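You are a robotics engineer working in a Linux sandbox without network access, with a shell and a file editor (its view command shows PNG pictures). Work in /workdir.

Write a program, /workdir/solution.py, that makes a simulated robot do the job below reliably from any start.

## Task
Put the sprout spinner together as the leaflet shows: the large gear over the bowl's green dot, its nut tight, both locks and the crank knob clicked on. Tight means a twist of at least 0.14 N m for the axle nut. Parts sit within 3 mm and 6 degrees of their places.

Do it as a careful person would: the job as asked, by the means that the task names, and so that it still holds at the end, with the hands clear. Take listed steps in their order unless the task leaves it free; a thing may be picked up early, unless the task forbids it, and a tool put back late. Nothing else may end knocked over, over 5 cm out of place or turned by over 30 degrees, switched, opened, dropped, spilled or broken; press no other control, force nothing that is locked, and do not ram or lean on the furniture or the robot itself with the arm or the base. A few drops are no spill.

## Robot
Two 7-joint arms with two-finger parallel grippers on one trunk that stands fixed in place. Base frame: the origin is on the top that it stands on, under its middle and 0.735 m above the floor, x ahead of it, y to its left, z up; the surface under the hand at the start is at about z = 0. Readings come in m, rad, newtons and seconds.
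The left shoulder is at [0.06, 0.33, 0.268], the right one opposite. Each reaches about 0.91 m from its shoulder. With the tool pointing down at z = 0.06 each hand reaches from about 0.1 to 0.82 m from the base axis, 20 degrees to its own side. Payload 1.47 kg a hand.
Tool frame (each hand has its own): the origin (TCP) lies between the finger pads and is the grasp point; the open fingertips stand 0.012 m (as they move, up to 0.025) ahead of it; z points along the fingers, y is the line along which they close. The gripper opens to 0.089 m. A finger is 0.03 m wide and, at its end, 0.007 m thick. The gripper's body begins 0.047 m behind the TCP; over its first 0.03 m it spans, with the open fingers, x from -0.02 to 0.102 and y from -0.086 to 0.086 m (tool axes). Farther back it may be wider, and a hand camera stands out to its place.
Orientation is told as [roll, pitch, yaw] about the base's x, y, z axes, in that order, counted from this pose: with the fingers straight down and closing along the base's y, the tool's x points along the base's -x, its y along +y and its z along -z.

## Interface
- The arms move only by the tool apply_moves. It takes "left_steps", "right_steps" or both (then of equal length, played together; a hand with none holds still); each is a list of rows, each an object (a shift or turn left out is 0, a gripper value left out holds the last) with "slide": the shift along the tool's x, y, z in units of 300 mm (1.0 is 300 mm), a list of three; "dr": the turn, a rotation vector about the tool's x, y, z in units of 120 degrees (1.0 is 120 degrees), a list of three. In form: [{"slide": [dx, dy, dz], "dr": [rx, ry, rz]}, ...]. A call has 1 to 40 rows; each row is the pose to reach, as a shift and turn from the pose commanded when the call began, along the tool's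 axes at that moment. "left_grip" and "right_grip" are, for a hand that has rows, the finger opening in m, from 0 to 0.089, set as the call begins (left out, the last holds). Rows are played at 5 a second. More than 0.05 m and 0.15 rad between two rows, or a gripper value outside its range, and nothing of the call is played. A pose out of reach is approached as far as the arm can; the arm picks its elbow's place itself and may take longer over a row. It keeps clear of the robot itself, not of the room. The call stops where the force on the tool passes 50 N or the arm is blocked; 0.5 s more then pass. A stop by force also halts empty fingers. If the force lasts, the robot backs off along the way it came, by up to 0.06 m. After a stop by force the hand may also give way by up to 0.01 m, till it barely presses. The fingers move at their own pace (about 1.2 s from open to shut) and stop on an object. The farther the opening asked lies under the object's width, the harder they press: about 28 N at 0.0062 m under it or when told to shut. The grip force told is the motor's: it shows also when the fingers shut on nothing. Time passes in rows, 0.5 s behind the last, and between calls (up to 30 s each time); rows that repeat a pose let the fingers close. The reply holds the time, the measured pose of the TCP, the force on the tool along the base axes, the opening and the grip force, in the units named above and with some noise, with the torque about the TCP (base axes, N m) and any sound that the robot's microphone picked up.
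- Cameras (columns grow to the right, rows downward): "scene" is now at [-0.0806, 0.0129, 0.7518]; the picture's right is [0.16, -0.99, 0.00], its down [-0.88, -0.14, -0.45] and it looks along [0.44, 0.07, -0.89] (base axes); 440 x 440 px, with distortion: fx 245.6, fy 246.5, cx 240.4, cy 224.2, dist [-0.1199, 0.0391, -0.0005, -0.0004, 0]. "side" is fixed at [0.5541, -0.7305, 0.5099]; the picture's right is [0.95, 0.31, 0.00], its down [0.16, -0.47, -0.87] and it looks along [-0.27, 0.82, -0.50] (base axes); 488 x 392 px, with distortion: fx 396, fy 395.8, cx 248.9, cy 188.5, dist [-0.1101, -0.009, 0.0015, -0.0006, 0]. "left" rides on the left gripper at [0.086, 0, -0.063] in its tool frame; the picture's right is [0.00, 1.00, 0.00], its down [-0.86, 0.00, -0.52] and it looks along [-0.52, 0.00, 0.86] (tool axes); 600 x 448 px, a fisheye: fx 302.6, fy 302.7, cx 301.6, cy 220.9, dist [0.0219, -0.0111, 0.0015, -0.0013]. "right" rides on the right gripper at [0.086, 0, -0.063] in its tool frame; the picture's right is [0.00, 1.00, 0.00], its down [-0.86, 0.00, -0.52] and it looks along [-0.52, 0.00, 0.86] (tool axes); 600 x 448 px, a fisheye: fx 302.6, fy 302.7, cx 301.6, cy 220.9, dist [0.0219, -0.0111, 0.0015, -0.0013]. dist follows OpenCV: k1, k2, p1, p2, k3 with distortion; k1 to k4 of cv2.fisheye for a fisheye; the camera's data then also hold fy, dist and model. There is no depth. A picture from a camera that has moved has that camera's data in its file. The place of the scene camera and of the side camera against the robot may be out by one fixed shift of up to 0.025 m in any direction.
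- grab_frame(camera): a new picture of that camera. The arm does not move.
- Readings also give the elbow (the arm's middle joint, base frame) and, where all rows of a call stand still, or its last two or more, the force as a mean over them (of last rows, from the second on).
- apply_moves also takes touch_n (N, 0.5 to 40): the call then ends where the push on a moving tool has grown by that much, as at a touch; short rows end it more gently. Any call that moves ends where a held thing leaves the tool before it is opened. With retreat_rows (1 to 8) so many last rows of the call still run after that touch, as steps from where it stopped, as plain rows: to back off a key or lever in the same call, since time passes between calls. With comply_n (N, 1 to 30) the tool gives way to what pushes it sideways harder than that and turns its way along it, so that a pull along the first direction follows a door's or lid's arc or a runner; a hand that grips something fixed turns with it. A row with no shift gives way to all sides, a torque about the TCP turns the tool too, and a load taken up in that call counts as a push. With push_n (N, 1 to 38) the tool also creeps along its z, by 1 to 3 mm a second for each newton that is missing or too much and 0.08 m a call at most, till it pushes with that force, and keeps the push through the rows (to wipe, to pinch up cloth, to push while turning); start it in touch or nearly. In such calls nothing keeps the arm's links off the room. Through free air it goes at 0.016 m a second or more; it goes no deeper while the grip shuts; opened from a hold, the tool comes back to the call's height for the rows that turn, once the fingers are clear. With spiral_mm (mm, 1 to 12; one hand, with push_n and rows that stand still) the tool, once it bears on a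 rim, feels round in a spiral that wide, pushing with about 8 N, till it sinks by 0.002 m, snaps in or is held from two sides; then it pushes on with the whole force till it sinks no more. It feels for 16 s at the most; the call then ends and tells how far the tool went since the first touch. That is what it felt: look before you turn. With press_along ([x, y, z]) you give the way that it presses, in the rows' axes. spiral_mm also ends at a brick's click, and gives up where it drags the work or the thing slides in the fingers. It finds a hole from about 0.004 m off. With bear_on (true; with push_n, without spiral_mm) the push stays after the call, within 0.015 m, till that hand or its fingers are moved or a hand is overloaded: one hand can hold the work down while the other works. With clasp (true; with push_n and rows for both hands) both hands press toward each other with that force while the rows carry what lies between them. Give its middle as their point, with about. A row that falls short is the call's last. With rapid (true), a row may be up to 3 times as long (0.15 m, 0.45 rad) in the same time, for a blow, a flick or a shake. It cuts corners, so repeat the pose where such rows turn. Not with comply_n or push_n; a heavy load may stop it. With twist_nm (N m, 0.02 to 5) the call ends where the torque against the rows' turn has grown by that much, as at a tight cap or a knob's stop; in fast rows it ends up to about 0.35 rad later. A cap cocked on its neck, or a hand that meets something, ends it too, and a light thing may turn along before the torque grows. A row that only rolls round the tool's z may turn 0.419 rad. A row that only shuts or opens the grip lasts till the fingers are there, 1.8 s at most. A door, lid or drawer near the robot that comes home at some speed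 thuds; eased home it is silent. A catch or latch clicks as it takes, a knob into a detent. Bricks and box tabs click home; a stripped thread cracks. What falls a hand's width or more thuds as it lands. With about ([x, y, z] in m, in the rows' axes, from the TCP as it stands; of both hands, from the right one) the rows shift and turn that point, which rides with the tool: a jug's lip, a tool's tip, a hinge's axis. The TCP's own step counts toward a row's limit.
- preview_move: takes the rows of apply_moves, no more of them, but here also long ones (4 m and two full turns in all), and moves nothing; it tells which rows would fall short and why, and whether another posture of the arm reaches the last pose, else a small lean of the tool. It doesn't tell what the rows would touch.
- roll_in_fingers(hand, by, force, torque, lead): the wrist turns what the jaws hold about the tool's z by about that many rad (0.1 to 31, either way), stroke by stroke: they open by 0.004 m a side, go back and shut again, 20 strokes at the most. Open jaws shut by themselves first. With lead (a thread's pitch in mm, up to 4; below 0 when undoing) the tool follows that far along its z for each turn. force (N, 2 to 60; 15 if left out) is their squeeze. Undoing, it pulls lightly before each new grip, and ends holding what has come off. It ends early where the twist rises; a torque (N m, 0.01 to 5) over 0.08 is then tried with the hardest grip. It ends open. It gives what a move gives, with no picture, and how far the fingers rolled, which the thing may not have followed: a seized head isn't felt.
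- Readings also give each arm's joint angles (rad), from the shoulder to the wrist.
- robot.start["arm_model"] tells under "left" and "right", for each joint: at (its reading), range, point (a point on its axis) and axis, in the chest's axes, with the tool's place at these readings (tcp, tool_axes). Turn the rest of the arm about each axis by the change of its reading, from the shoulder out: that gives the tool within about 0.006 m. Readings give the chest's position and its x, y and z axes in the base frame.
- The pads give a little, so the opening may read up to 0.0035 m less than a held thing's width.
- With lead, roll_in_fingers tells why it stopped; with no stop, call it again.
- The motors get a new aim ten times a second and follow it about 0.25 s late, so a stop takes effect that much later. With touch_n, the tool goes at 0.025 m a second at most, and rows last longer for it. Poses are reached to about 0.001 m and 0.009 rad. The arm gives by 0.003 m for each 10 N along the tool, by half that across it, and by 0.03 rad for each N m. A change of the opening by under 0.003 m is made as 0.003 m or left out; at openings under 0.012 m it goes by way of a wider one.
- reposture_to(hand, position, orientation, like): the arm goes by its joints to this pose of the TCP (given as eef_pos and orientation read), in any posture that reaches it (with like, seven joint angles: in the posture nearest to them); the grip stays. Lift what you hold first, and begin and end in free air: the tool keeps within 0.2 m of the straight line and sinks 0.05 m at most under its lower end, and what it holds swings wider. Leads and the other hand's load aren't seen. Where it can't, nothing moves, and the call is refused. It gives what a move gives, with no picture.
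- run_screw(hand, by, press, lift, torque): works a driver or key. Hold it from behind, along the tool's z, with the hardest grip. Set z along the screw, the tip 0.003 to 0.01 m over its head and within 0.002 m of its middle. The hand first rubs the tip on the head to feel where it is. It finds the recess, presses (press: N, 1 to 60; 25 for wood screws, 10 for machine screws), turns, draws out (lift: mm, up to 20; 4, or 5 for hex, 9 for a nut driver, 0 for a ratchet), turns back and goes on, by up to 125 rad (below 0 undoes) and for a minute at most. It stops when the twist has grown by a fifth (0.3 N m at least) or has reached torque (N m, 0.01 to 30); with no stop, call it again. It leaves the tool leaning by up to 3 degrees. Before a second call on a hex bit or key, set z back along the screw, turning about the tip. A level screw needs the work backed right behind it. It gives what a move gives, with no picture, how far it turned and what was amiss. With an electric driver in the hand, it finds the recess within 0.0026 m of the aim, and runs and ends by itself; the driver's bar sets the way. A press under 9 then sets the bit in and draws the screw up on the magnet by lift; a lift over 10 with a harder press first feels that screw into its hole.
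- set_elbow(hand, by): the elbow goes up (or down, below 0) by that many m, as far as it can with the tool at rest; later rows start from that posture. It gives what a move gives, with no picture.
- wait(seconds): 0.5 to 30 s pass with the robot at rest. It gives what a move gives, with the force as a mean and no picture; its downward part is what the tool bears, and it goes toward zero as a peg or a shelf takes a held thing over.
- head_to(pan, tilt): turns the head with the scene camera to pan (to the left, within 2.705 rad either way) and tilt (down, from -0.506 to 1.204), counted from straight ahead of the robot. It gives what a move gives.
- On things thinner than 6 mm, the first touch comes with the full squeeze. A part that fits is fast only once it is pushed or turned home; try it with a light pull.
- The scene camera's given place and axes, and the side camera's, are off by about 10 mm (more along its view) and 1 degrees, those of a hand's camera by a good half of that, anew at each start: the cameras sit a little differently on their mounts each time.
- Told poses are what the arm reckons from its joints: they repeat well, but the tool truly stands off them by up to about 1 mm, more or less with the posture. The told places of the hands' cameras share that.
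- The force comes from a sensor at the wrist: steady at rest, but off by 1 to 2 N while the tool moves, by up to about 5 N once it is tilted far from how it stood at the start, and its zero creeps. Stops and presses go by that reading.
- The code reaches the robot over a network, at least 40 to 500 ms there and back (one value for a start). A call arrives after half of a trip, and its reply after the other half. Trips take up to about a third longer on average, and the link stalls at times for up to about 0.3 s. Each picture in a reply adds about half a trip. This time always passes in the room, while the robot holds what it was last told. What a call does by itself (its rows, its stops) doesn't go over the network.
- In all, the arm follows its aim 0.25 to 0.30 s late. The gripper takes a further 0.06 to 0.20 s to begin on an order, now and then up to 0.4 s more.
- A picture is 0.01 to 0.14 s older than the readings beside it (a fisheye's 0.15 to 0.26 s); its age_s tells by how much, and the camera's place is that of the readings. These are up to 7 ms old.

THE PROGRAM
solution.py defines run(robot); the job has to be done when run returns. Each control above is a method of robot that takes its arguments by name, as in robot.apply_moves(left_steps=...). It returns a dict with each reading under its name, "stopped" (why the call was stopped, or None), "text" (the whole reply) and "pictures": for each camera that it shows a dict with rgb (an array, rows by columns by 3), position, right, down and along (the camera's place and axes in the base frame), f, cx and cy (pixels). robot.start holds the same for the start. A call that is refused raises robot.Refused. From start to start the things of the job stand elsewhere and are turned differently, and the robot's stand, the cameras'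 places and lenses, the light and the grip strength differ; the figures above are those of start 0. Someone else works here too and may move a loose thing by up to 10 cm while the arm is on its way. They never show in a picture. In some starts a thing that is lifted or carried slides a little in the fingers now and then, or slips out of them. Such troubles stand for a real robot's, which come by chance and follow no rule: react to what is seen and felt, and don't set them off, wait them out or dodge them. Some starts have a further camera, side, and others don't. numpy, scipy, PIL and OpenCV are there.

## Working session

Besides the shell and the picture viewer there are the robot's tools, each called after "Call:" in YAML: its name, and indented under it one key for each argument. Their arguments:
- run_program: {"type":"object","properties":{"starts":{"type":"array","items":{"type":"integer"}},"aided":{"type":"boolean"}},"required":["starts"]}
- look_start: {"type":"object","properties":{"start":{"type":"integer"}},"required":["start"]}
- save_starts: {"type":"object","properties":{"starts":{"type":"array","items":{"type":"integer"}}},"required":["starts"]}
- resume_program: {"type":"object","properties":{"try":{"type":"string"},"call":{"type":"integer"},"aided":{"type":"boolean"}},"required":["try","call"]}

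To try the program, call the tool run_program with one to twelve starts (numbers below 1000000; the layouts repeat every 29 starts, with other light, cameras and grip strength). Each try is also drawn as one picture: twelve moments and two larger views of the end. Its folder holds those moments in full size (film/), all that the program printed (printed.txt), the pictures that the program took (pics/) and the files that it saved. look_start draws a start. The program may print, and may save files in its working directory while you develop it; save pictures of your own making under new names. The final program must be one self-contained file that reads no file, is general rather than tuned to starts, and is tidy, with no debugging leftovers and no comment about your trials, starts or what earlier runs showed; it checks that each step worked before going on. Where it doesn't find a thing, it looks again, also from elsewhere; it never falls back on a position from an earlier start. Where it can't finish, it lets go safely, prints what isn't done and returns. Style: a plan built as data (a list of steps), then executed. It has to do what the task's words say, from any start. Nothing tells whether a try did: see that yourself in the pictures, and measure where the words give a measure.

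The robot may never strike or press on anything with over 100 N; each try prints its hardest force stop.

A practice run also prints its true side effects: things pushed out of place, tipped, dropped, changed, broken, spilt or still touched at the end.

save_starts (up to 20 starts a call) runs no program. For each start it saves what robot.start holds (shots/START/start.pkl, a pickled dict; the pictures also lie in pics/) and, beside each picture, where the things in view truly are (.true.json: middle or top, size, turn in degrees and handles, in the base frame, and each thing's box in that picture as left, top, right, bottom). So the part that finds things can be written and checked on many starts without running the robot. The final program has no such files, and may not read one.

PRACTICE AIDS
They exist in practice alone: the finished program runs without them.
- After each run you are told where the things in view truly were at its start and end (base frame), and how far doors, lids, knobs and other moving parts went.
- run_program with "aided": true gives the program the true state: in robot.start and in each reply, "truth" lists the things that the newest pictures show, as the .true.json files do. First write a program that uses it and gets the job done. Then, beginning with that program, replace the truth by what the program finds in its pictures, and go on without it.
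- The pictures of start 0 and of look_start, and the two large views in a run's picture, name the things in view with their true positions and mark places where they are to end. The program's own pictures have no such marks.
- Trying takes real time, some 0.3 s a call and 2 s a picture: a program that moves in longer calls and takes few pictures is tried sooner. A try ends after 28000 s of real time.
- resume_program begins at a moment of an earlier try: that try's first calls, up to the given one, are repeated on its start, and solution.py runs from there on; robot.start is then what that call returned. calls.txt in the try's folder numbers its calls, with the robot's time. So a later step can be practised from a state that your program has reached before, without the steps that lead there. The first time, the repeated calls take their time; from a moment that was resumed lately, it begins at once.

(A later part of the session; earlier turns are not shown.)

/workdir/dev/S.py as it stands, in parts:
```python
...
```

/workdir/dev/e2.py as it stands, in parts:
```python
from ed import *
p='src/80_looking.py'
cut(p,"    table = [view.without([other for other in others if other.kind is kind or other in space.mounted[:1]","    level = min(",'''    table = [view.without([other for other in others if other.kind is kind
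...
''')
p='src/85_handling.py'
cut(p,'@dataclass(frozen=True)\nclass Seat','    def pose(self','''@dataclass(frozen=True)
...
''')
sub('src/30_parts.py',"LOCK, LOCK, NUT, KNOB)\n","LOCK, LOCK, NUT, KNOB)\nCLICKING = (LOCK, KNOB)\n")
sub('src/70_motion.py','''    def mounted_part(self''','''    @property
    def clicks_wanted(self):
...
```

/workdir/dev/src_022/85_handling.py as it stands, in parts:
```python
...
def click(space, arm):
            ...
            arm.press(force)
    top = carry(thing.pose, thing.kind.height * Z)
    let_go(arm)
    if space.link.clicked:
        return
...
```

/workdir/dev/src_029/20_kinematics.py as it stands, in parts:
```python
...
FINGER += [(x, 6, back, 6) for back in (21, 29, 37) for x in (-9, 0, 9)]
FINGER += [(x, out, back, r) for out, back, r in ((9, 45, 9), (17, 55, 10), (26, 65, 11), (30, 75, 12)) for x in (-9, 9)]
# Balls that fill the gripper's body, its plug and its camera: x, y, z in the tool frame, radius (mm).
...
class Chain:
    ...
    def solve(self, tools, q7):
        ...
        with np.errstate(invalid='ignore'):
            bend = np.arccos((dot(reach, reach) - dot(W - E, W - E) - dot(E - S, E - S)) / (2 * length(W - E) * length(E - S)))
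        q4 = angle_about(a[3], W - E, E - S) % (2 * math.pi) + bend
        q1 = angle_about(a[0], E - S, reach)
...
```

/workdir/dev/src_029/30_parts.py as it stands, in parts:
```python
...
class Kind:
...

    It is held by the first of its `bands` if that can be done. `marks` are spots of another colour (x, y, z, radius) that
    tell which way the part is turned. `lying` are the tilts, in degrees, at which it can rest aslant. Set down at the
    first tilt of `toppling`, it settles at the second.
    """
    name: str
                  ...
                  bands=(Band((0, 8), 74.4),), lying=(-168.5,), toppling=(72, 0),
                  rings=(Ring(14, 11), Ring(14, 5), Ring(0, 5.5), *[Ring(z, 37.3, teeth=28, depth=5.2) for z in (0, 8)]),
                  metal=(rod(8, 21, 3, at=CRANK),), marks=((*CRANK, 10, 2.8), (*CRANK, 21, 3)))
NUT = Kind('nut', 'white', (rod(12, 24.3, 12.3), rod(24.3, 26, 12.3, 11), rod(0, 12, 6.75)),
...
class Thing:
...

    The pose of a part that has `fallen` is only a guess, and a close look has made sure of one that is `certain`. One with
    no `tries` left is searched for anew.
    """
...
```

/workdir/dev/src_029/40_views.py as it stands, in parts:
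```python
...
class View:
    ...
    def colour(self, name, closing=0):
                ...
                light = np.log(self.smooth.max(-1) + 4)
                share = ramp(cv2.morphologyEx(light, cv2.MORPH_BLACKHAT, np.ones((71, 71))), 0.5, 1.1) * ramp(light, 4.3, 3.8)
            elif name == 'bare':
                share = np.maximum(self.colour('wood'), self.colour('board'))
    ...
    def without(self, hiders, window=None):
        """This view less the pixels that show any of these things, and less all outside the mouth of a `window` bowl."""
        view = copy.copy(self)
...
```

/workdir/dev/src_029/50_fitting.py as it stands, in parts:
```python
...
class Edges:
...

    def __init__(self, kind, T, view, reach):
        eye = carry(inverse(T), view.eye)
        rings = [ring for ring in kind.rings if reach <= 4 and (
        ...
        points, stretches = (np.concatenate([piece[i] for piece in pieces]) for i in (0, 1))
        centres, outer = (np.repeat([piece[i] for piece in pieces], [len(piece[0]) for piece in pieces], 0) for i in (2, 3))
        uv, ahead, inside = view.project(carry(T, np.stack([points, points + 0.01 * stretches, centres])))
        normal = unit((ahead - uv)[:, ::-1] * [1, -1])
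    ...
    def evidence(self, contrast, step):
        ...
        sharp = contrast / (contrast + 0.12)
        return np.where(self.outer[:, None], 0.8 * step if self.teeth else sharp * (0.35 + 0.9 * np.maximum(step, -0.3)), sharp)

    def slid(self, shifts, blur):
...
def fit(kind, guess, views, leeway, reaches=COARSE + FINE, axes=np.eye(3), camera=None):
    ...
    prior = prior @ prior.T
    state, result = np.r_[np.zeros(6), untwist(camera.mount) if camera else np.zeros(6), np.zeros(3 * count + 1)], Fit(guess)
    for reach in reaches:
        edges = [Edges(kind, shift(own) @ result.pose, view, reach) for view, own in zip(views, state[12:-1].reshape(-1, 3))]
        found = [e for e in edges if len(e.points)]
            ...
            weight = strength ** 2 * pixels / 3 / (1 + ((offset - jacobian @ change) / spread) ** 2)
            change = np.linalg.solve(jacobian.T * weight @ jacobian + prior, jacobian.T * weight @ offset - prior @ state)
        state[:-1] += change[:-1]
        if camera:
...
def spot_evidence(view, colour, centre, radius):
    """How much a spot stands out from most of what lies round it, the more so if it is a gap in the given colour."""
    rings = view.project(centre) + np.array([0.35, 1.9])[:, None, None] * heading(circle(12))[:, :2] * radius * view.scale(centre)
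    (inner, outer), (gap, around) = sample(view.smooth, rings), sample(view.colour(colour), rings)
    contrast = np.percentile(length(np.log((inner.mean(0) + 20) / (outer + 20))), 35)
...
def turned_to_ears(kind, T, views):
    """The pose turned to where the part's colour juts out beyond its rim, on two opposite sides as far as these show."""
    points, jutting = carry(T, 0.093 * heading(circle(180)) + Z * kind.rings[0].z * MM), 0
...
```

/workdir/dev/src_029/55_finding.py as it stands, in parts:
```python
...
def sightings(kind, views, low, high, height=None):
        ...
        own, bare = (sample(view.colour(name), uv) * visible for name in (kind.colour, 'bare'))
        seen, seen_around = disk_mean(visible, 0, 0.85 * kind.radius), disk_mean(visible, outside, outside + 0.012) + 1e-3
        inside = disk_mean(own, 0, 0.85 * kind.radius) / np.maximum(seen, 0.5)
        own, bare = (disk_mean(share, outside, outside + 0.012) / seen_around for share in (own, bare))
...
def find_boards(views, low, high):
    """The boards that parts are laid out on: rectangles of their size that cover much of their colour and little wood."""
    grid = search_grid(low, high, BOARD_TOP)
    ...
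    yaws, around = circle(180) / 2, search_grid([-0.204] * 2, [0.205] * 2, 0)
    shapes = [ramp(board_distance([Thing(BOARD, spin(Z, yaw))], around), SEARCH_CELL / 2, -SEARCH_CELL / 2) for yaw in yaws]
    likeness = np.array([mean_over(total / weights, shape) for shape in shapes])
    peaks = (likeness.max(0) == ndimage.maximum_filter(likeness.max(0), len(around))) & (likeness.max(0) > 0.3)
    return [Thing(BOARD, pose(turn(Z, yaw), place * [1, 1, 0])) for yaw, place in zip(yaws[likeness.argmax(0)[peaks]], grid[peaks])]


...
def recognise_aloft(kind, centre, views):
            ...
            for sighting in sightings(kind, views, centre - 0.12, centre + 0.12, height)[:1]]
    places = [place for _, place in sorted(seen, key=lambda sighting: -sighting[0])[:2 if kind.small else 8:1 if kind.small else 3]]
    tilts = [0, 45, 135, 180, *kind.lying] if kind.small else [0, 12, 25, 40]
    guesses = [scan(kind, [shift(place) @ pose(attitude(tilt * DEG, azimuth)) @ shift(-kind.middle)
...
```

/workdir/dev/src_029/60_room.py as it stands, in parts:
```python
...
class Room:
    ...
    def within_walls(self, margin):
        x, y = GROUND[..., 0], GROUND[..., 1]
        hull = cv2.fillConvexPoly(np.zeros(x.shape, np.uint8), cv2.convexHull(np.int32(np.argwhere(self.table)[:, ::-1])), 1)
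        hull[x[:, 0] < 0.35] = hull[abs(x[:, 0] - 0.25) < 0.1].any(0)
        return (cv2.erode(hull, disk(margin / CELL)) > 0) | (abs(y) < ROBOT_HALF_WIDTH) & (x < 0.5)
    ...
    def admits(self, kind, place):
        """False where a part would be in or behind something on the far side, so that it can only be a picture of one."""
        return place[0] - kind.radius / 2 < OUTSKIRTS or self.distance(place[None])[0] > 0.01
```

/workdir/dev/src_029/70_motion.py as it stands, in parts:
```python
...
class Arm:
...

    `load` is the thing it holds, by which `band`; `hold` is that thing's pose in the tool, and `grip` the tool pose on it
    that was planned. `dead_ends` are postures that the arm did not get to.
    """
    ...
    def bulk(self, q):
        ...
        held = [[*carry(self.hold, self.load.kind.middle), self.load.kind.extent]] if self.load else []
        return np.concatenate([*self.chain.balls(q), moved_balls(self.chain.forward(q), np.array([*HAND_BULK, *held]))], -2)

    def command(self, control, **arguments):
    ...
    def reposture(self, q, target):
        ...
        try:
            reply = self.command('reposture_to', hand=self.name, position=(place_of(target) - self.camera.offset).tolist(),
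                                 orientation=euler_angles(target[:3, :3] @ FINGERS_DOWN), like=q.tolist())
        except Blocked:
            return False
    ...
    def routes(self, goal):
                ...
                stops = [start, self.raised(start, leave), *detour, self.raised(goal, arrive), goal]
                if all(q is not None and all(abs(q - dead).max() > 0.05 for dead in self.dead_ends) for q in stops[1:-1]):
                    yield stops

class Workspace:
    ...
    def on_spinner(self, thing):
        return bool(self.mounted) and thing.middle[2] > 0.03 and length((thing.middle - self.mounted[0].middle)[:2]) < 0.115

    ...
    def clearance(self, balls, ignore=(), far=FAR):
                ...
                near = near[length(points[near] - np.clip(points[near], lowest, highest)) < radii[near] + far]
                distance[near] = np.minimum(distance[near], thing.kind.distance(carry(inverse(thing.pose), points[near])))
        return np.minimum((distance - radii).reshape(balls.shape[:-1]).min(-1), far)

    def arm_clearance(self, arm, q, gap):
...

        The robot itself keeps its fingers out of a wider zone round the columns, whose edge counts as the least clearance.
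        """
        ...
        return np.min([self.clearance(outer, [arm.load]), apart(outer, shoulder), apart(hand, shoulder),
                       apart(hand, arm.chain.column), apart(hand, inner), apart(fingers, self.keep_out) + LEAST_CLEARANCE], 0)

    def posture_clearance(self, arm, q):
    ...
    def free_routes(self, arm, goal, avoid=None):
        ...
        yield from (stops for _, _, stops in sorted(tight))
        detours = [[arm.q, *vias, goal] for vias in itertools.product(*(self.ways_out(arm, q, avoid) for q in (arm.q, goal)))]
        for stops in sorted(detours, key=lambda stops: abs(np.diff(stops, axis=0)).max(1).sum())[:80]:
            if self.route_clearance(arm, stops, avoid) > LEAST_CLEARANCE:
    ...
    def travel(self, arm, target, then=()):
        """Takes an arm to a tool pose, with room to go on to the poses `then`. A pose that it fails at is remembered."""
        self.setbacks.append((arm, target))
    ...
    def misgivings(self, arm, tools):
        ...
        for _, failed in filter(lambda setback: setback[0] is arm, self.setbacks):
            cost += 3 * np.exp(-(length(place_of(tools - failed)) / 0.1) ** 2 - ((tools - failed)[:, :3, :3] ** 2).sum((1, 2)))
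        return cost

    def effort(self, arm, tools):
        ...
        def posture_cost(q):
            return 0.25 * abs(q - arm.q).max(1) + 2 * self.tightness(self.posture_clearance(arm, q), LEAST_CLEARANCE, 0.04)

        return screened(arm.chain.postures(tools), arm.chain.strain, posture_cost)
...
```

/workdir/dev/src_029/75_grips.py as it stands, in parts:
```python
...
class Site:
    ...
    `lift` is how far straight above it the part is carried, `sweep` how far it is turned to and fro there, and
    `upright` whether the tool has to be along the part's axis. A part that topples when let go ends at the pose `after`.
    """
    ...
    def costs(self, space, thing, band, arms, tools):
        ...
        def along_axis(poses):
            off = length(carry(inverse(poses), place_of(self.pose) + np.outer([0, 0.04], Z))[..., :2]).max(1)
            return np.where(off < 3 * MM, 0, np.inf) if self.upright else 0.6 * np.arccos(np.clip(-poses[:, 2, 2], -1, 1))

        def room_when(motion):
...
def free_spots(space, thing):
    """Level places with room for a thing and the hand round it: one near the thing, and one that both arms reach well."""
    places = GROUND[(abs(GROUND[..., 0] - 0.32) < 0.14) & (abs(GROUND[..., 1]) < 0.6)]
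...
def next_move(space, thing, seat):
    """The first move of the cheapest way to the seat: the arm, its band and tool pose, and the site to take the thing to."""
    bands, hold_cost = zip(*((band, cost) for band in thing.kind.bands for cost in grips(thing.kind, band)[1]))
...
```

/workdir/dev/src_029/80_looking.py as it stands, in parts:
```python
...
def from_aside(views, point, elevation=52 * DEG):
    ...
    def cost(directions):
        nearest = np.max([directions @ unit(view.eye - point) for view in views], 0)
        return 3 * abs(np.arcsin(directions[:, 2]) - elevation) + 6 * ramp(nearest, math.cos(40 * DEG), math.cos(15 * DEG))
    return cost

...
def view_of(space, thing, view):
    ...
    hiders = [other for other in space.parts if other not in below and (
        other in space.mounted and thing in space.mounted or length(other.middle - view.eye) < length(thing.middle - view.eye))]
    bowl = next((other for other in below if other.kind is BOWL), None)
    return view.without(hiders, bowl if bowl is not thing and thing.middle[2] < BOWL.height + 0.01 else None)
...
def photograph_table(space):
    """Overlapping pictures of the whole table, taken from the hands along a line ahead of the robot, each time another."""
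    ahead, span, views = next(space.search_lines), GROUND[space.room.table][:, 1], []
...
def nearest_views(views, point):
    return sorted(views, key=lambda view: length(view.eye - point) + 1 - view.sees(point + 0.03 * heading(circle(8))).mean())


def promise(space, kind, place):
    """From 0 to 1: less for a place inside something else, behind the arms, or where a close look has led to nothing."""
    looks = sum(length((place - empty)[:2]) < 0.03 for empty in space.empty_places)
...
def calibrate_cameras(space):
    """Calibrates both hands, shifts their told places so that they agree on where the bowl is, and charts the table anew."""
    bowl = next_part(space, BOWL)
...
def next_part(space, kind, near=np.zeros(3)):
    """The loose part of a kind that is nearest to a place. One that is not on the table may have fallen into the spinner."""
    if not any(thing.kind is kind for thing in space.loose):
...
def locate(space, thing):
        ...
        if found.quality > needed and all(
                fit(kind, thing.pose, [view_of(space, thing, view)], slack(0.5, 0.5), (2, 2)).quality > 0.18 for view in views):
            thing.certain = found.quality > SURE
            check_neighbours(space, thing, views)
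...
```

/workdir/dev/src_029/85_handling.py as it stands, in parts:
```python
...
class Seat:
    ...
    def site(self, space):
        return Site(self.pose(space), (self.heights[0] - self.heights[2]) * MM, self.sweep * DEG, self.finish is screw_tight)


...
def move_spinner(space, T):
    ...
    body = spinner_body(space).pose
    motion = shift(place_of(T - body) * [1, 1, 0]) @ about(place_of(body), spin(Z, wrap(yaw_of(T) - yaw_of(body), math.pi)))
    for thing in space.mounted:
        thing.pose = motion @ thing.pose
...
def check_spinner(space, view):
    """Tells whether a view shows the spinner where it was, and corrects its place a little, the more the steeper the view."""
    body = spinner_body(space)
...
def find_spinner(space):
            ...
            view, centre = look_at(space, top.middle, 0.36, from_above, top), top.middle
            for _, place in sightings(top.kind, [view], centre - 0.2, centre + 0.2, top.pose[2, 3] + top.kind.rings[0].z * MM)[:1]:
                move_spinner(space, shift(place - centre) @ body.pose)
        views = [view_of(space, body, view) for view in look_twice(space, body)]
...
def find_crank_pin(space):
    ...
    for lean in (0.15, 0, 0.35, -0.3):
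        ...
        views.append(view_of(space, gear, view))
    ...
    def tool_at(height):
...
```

```bash
cd /workdir/dev; cat ed.py; cat > e1.py <<'EOF'
from ed import sub
def S(f,*pairs):
    for a,b in pairs: sub('src/'+f,a,b)
S('20_kinematics.py',
("FINGER += [(x, out, back, r) for out, back, r in ((9, 45, 9), (17, 55, 10), (26, 65, 11), (30, 75, 12)) for x in (-9, 9)]",
 "FINGER += [(x, *ball) for ball in ((9, 45, 9), (17, 55, 10), (26, 65, 11), (30, 75, 12)) for x in (-9, 9)]"),
("dot(E - S, E - S)) / (2 * length(W - E)", "dot(E - S, E - S))\n                             / (2 * length(W - E)"))
S('30_parts.py',
("""    It is held by the first of its `bands` if that can be done. `marks` are spots of another colour (x, y, z, radius) that
    tell which way the part is turned. `lying` are the tilts, in degrees, at which it can rest aslant. Set down at the
    first tilt of `toppling`, it settles at the second.
""","""    It is held by the first of its `bands` if that can be done. `marks` are spots of another colour (x, y, z, radius)
    that tell which way the part is turned. `lying` are the tilts, in degrees, at which it can rest aslant. Set down at
    the first tilt of `toppling`, it settles at the second.
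"""),
("Ring(0, 5.5), *[Ring(z, 37.3", "Ring(0, 5.5),\n                         *[Ring(z, 37.3"),
("""that is `certain`. One with
    no `tries`""","""that is `certain`. One
    with no `tries`"""))
S('40_views.py',
("""                share = ramp(cv2.morphologyEx(light, cv2.MORPH_BLACKHAT, np.ones((71, 71))), 0.5, 1.1) * ramp(light, 4.3, 3.8)
""","""                darker = cv2.morphologyEx(light, cv2.MORPH_BLACKHAT, np.ones((71, 71)))
                share = ramp(darker, 0.5, 1.1) * ramp(light, 4.3, 3.8)
"""),
("This view less the pixels that show any of these things, and less all outside the mouth of a `window` bowl.",
 "This view less the pixels that show these things, and less all outside the mouth of a `window` bowl."))
S('50_fitting.py',
("[len(piece[0]) for piece in pieces], 0) for i in (2, 3))","[len(piece[0]) for piece in pieces], 0)\n                          for i in (2, 3))"),
("""        return np.where(self.outer[:, None], 0.8 * step if self.teeth else sharp * (0.35 + 0.9 * np.maximum(step, -0.3)), sharp)
""","""        outline = 0.8 * step if self.teeth else sharp * (0.35 + 0.9 * np.maximum(step, -0.3))
        return np.where(self.outer[:, None], outline, sharp)
"""),
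("""    state, result = np.r_[np.zeros(6), untwist(camera.mount) if camera else np.zeros(6), np.zeros(3 * count + 1)], Fit(guess)
""","""    state = np.r_[np.zeros(6), untwist(camera.mount) if camera else np.zeros(6), np.zeros(3 * count + 1)]
    result = Fit(guess)
"""),
("view, reach) for view, own in zip(views, state","view, reach)\n                 for view, own in zip(views, state"),
("""            change = np.linalg.solve(jacobian.T * weight @ jacobian + prior, jacobian.T * weight @ offset - prior @ state)
""","""            weighted = jacobian.T * weight
            change = np.linalg.solve(weighted @ jacobian + prior, weighted @ offset - prior @ state)
"""),
("""    rings = view.project(centre) + np.array([0.35, 1.9])[:, None, None] * heading(circle(12))[:, :2] * radius * view.scale(centre)
""","""    rings = np.array([0.35, 1.9])[:, None, None] * heading(circle(12))[:, :2]
    rings = view.project(centre) + rings * radius * view.scale(centre)
"""),
("The pose turned to where the part's colour juts out beyond its rim, on two opposite sides as far as these show.",
 "The pose turned to where the part's colour juts out beyond its rim, on two opposite sides if both show."))
S('55_finding.py',
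("""        seen, seen_around = disk_mean(visible, 0, 0.85 * kind.radius), disk_mean(visible, outside, outside + 0.012) + 1e-3
""","""        seen = disk_mean(visible, 0, 0.85 * kind.radius)
        seen_around = disk_mean(visible, outside, outside + 0.012) + 1e-3
"""),
("The boards that parts are laid out on: rectangles of their size that cover much of their colour and little wood.",
 "The boards that parts are laid out on: rectangles of their size with much of their colour and little wood."),
("-SEARCH_CELL / 2) for yaw in yaws]","-SEARCH_CELL / 2)\n              for yaw in yaws]"),
("place * [1, 1, 0])) for yaw, place in zip(yaws","place * [1, 1, 0]))\n            for yaw, place in zip(yaws"),
("""    places = [place for _, place in sorted(seen, key=lambda sighting: -sighting[0])[:2 if kind.small else 8:1 if kind.small else 3]]
""","""    seen.sort(key=lambda sighting: -sighting[0])
    places = [place for _, place in (seen[:2] if kind.small else seen[:8:3])]
"""))
S('60_room.py',
("""        hull = cv2.fillConvexPoly(np.zeros(x.shape, np.uint8), cv2.convexHull(np.int32(np.argwhere(self.table)[:, ::-1])), 1)
""","""        corners = cv2.convexHull(np.int32(np.argwhere(self.table)[:, ::-1]))
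        hull = cv2.fillConvexPoly(np.zeros(x.shape, np.uint8), corners, 1)
"""),
("False where a part would be in or behind something on the far side, so that it can only be a picture of one.",
 "False where a part would be in or behind something on the far side, and can only be a picture of one."))
S('70_motion.py',
("""and `grip` the tool pose on it
    that was planned.""","""and `grip` the tool pose
    on it that was planned."""),
("""        return np.concatenate([*self.chain.balls(q), moved_balls(self.chain.forward(q), np.array([*HAND_BULK, *held]))], -2)
""","""        hand = moved_balls(self.chain.forward(q), np.array([*HAND_BULK, *held]))
        return np.concatenate([*self.chain.balls(q), hand], -2)
"""),
("""        try:
            reply = self.command('reposture_to', hand=self.name, position=(place_of(target) - self.camera.offset).tolist(),
""","""        position = place_of(target) - self.camera.offset
        try:
            reply = self.command('reposture_to', hand=self.name, position=position.tolist(),
"""),
("for dead in self.dead_ends) for q in stops[1:-1]):","for dead in self.dead_ends)\n                       for q in stops[1:-1]):"),
("""thing.middle[2] > 0.03 and length((thing.middle - self.mounted[0].middle)[:2]) < 0.115""",
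 """thing.middle[2] > 0.03 and (
            length((thing.middle - self.mounted[0].middle)[:2]) < 0.115)"""),
("""                distance[near] = np.minimum(distance[near], thing.kind.distance(carry(inverse(thing.pose), points[near])))
""","""                local = carry(inverse(thing.pose), points[near])
                distance[near] = np.minimum(distance[near], thing.kind.distance(local))
"""),
("The robot itself keeps its fingers out of a wider zone round the columns, whose edge counts as the least clearance.",
 "The robot keeps its fingers out of a wider zone round the columns, whose edge counts as the least clearance."),
("apart(hand, inner), apart(fingers","apart(hand, inner),\n                       apart(fingers"),
("""        detours = [[arm.q, *vias, goal] for vias in itertools.product(*(self.ways_out(arm, q, avoid) for q in (arm.q, goal)))]
""","""        exits = [self.ways_out(arm, q, avoid) for q in (arm.q, goal)]
        detours = [[arm.q, *vias, goal] for vias in itertools.product(*exits)]
"""),
("Takes an arm to a tool pose, with room to go on to the poses `then`. A pose that it fails at is remembered.",
 "Takes an arm to a tool pose, with room to go on to the poses `then`. A pose that it fails at is noted."),
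("""            cost += 3 * np.exp(-(length(place_of(tools - failed)) / 0.1) ** 2 - ((tools - failed)[:, :3, :3] ** 2).sum((1, 2)))
""","""            off = tools - failed
            cost += 3 * np.exp(-(length(place_of(off)) / 0.1) ** 2 - (off[:, :3, :3] ** 2).sum((1, 2)))
"""),
("""            return 0.25 * abs(q - arm.q).max(1) + 2 * self.tightness(self.posture_clearance(arm, q), LEAST_CLEARANCE, 0.04)
""","""            cramp = self.tightness(self.posture_clearance(arm, q), LEAST_CLEARANCE, 0.04)
            return 0.25 * abs(q - arm.q).max(1) + 2 * cramp
"""))
S('75_grips.py',
("A part that topples when let go ends at the pose `after`.","A part that topples when let go ends at `after`."),
("""            off = length(carry(inverse(poses), place_of(self.pose) + np.outer([0, 0.04], Z))[..., :2]).max(1)
            return np.where(off < 3 * MM, 0, np.inf) if self.upright else 0.6 * np.arccos(np.clip(-poses[:, 2, 2], -1, 1))
""","""            if not self.upright:
                return 0.6 * np.arccos(np.clip(-poses[:, 2, 2], -1, 1))
            off = length(carry(inverse(poses), place_of(self.pose) + np.outer([0, 0.04], Z))[..., :2]).max(1)
            return np.where(off < 3 * MM, 0, np.inf)
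"""),
("Level places with room for a thing and the hand round it: one near the thing, and one that both arms reach well.",
 "Level places with room for a thing and the hand round it: one near it, and one that both arms reach well."),
("The first move of the cheapest way to the seat: the arm, its band and tool pose, and the site to take the thing to.",
 "The first move of the cheapest way to the seat: the arm, its band and tool pose, and the site to go to."))
S('80_looking.py',
("""        return 3 * abs(np.arcsin(directions[:, 2]) - elevation) + 6 * ramp(nearest, math.cos(40 * DEG), math.cos(15 * DEG))
""","""        stale = ramp(nearest, math.cos(40 * DEG), math.cos(15 * DEG))
        return 3 * abs(np.arcsin(directions[:, 2]) - elevation) + 6 * stale
"""),
("thing in space.mounted or length(other.middle - view.eye) < length(thing","thing in space.mounted\n        or length(other.middle - view.eye) < length(thing"),
("Overlapping pictures of the whole table, taken from the hands along a line ahead of the robot, each time another.",
 "Overlapping pictures of the whole table from the hands, along a line ahead of the robot, each time another."),
("""    return sorted(views, key=lambda view: length(view.eye - point) + 1 - view.sees(point + 0.03 * heading(circle(8))).mean())
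""","""    around = point + 0.03 * heading(circle(8))
    return sorted(views, key=lambda view: length(view.eye - point) + 1 - view.sees(around).mean())
"""),
("or where a close look has led to nothing.","or where a close look found nothing."),
("Calibrates both hands, shifts their told places so that they agree on where the bowl is, and charts the table anew.",
 "Calibrates both hands, shifts their told places till they agree on the bowl, and charts the table anew."),
("The loose part of a kind that is nearest to a place. One that is not on the table may have fallen into the spinner.",
 "The loose part of a kind nearest to a place. One that is not on the table may have fallen into the spinner."),
(".quality > 0.18 for view in views):",".quality > 0.18\n                for view in views):"))
S('85_handling.py',
("""        return Site(self.pose(space), (self.heights[0] - self.heights[2]) * MM, self.sweep * DEG, self.finish is screw_tight)
""","""        lift = (self.heights[0] - self.heights[2]) * MM
        return Site(self.pose(space), lift, self.sweep * DEG, upright=self.finish is screw_tight)
"""),
("""    motion = shift(place_of(T - body) * [1, 1, 0]) @ about(place_of(body), spin(Z, wrap(yaw_of(T) - yaw_of(body), math.pi)))
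""","""    turned = about(place_of(body), spin(Z, wrap(yaw_of(T) - yaw_of(body), math.pi)))
    motion = shift(place_of(T - body) * [1, 1, 0]) @ turned
"""),
("Tells whether a view shows the spinner where it was, and corrects its place a little, the more the steeper the view.",
 "Tells whether a view shows the spinner where it was, and corrects its place, the more the steeper the view."),
("""            for _, place in sightings(top.kind, [view], centre - 0.2, centre + 0.2, top.pose[2, 3] + top.kind.rings[0].z * MM)[:1]:
""","""            height = top.pose[2, 3] + top.kind.rings[0].z * MM
            for _, place in sightings(top.kind, [view], centre - 0.2, centre + 0.2, height)[:1]:
"""),
("""        view = look_at(space, carry(gear.pose, np.r_[CRANK, 21] * MM), 0.16, from_near(Z + lean * gear.pose[:3, 0]), gear)
""","""        pin = carry(gear.pose, np.r_[CRANK, 21] * MM)
        view = look_at(space, pin, 0.16, from_near(Z + lean * gear.pose[:3, 0]), gear)
"""),
("Lowers the held part onto its seat, feeling for the way in where it does not go by itself; False if there is none.",
 "Lowers the held part onto its seat, feeling for the way in if it catches; False if there is none."),
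("""    turning = [functools.partial(turn_to, share * seat.sweep * DEG) for share in (0.5, 1, 0.3, -0.4, -1, 0) if seat.kind.teeth]
""","""    shares = (0.5, 1, 0.3, -0.4, -1, 0) if seat.kind.teeth else ()
    turning = [functools.partial(turn_to, share * seat.sweep * DEG) for share in shares]
"""),
("""    lean = 0.2 * arm.tool[2, 2] * unit((thing.middle - arm.base) * [1, 1, 0]) - 0.15 * unit(outward) * ramp(length(outward), 0.06, 0.09)
""","""    lean = 0.2 * arm.tool[2, 2] * unit((thing.middle - arm.base) * [1, 1, 0])
    lean -= 0.15 * unit(outward) * ramp(length(outward), 0.06, 0.09)
"""),
("""    tools = pose(turn(Z, circle(24)) @ FINGERS_DOWN, carry(thing.pose, thing.kind.height * Z) + (fingertip(0) + 0.035) * Z)
""","""    top = carry(thing.pose, thing.kind.height * Z)
    tools = pose(turn(Z, circle(24)) @ FINGERS_DOWN, top + (fingertip(0) + 0.035) * Z)
"""))
EOF
python e1.py; awk 'length($0)>120 {print FILENAME":"FNR":"$0}' src/*.py; python build.py; diff <(cat src_029/*.py) <(cat src/*.py) | grep -c '^[<>]'
```

```text
def sub(p,a,b,n=1):
    p='/workdir/dev/'+p; s=open(p).read(); assert s.count(a)>=1,(p,a); open(p,'w').write(s.replace(a,b) if n==0 else s.replace(a,b,n))
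def cut(p,a,b,new):
    p='/workdir/dev/'+p; s=open(p).read(); i=s.index(a); j=s.index(b,i+1) if b else len(s); open(p,'w').write(s[:i]+new+s[j:])
2405 lines
152
```

```bash
cd /workdir/dev; timeout 500 python t40.py 0 5 2>&1 | tail -30; python t111.py | tail; python -m pyflakes ../solution.py 2>&1 | head; grep -n -i -E "start [0-9]|trial|debug|truth|open\(|print\(" ../solution.py
```

```text
0 sim 382 cpu 29 baske:l a7 u-1 d5 t8 | drive:l a-0 u0 d12 t0 | lid:l a-0 u0 d11 t0 | lock:r a-30 u10 d5 t30 | lock:l a-30 u11 d2 t30 | small:r a15 u3 d3 t15 | large:l a0 u-0 d1 t0 | nut:r a0 u-0 d12 t0 | knob:r a-120 u9 d4 t30 RELAY90 [7s] | knob:r a-30 u-11 d6 t60 setbacks 0
5 sim 362 cpu 15 baske:l a7 u-1 d5 t7 | drive:r a-38 u-0 d8 t37 | lid:r a-0 u-0 d11 t0 | lock:r a-30 u11 d2 t30 | lock:r a0 u-0 d6 t0 | small:l a0 u-5 d4 t0 | large:r a-38 u13 d1 t29 | nut:r a-0 u0 d12 t0 | knob:r a75 u7 d3 t18 setbacks 0
unused ['run']
rest {'space'}
screw_tight {'space'}
attr never read ['match']
python3.13: No module named pyflakes
2326:            print(f'The {arm.name} hand stays near the spinner.')
2393:            print(f'{step.text}: {trouble}')
2402:            print('Not done:', '; '.join(step.text for step in PLAN[index:]))
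2404:    print('The spinner is put together.')
```

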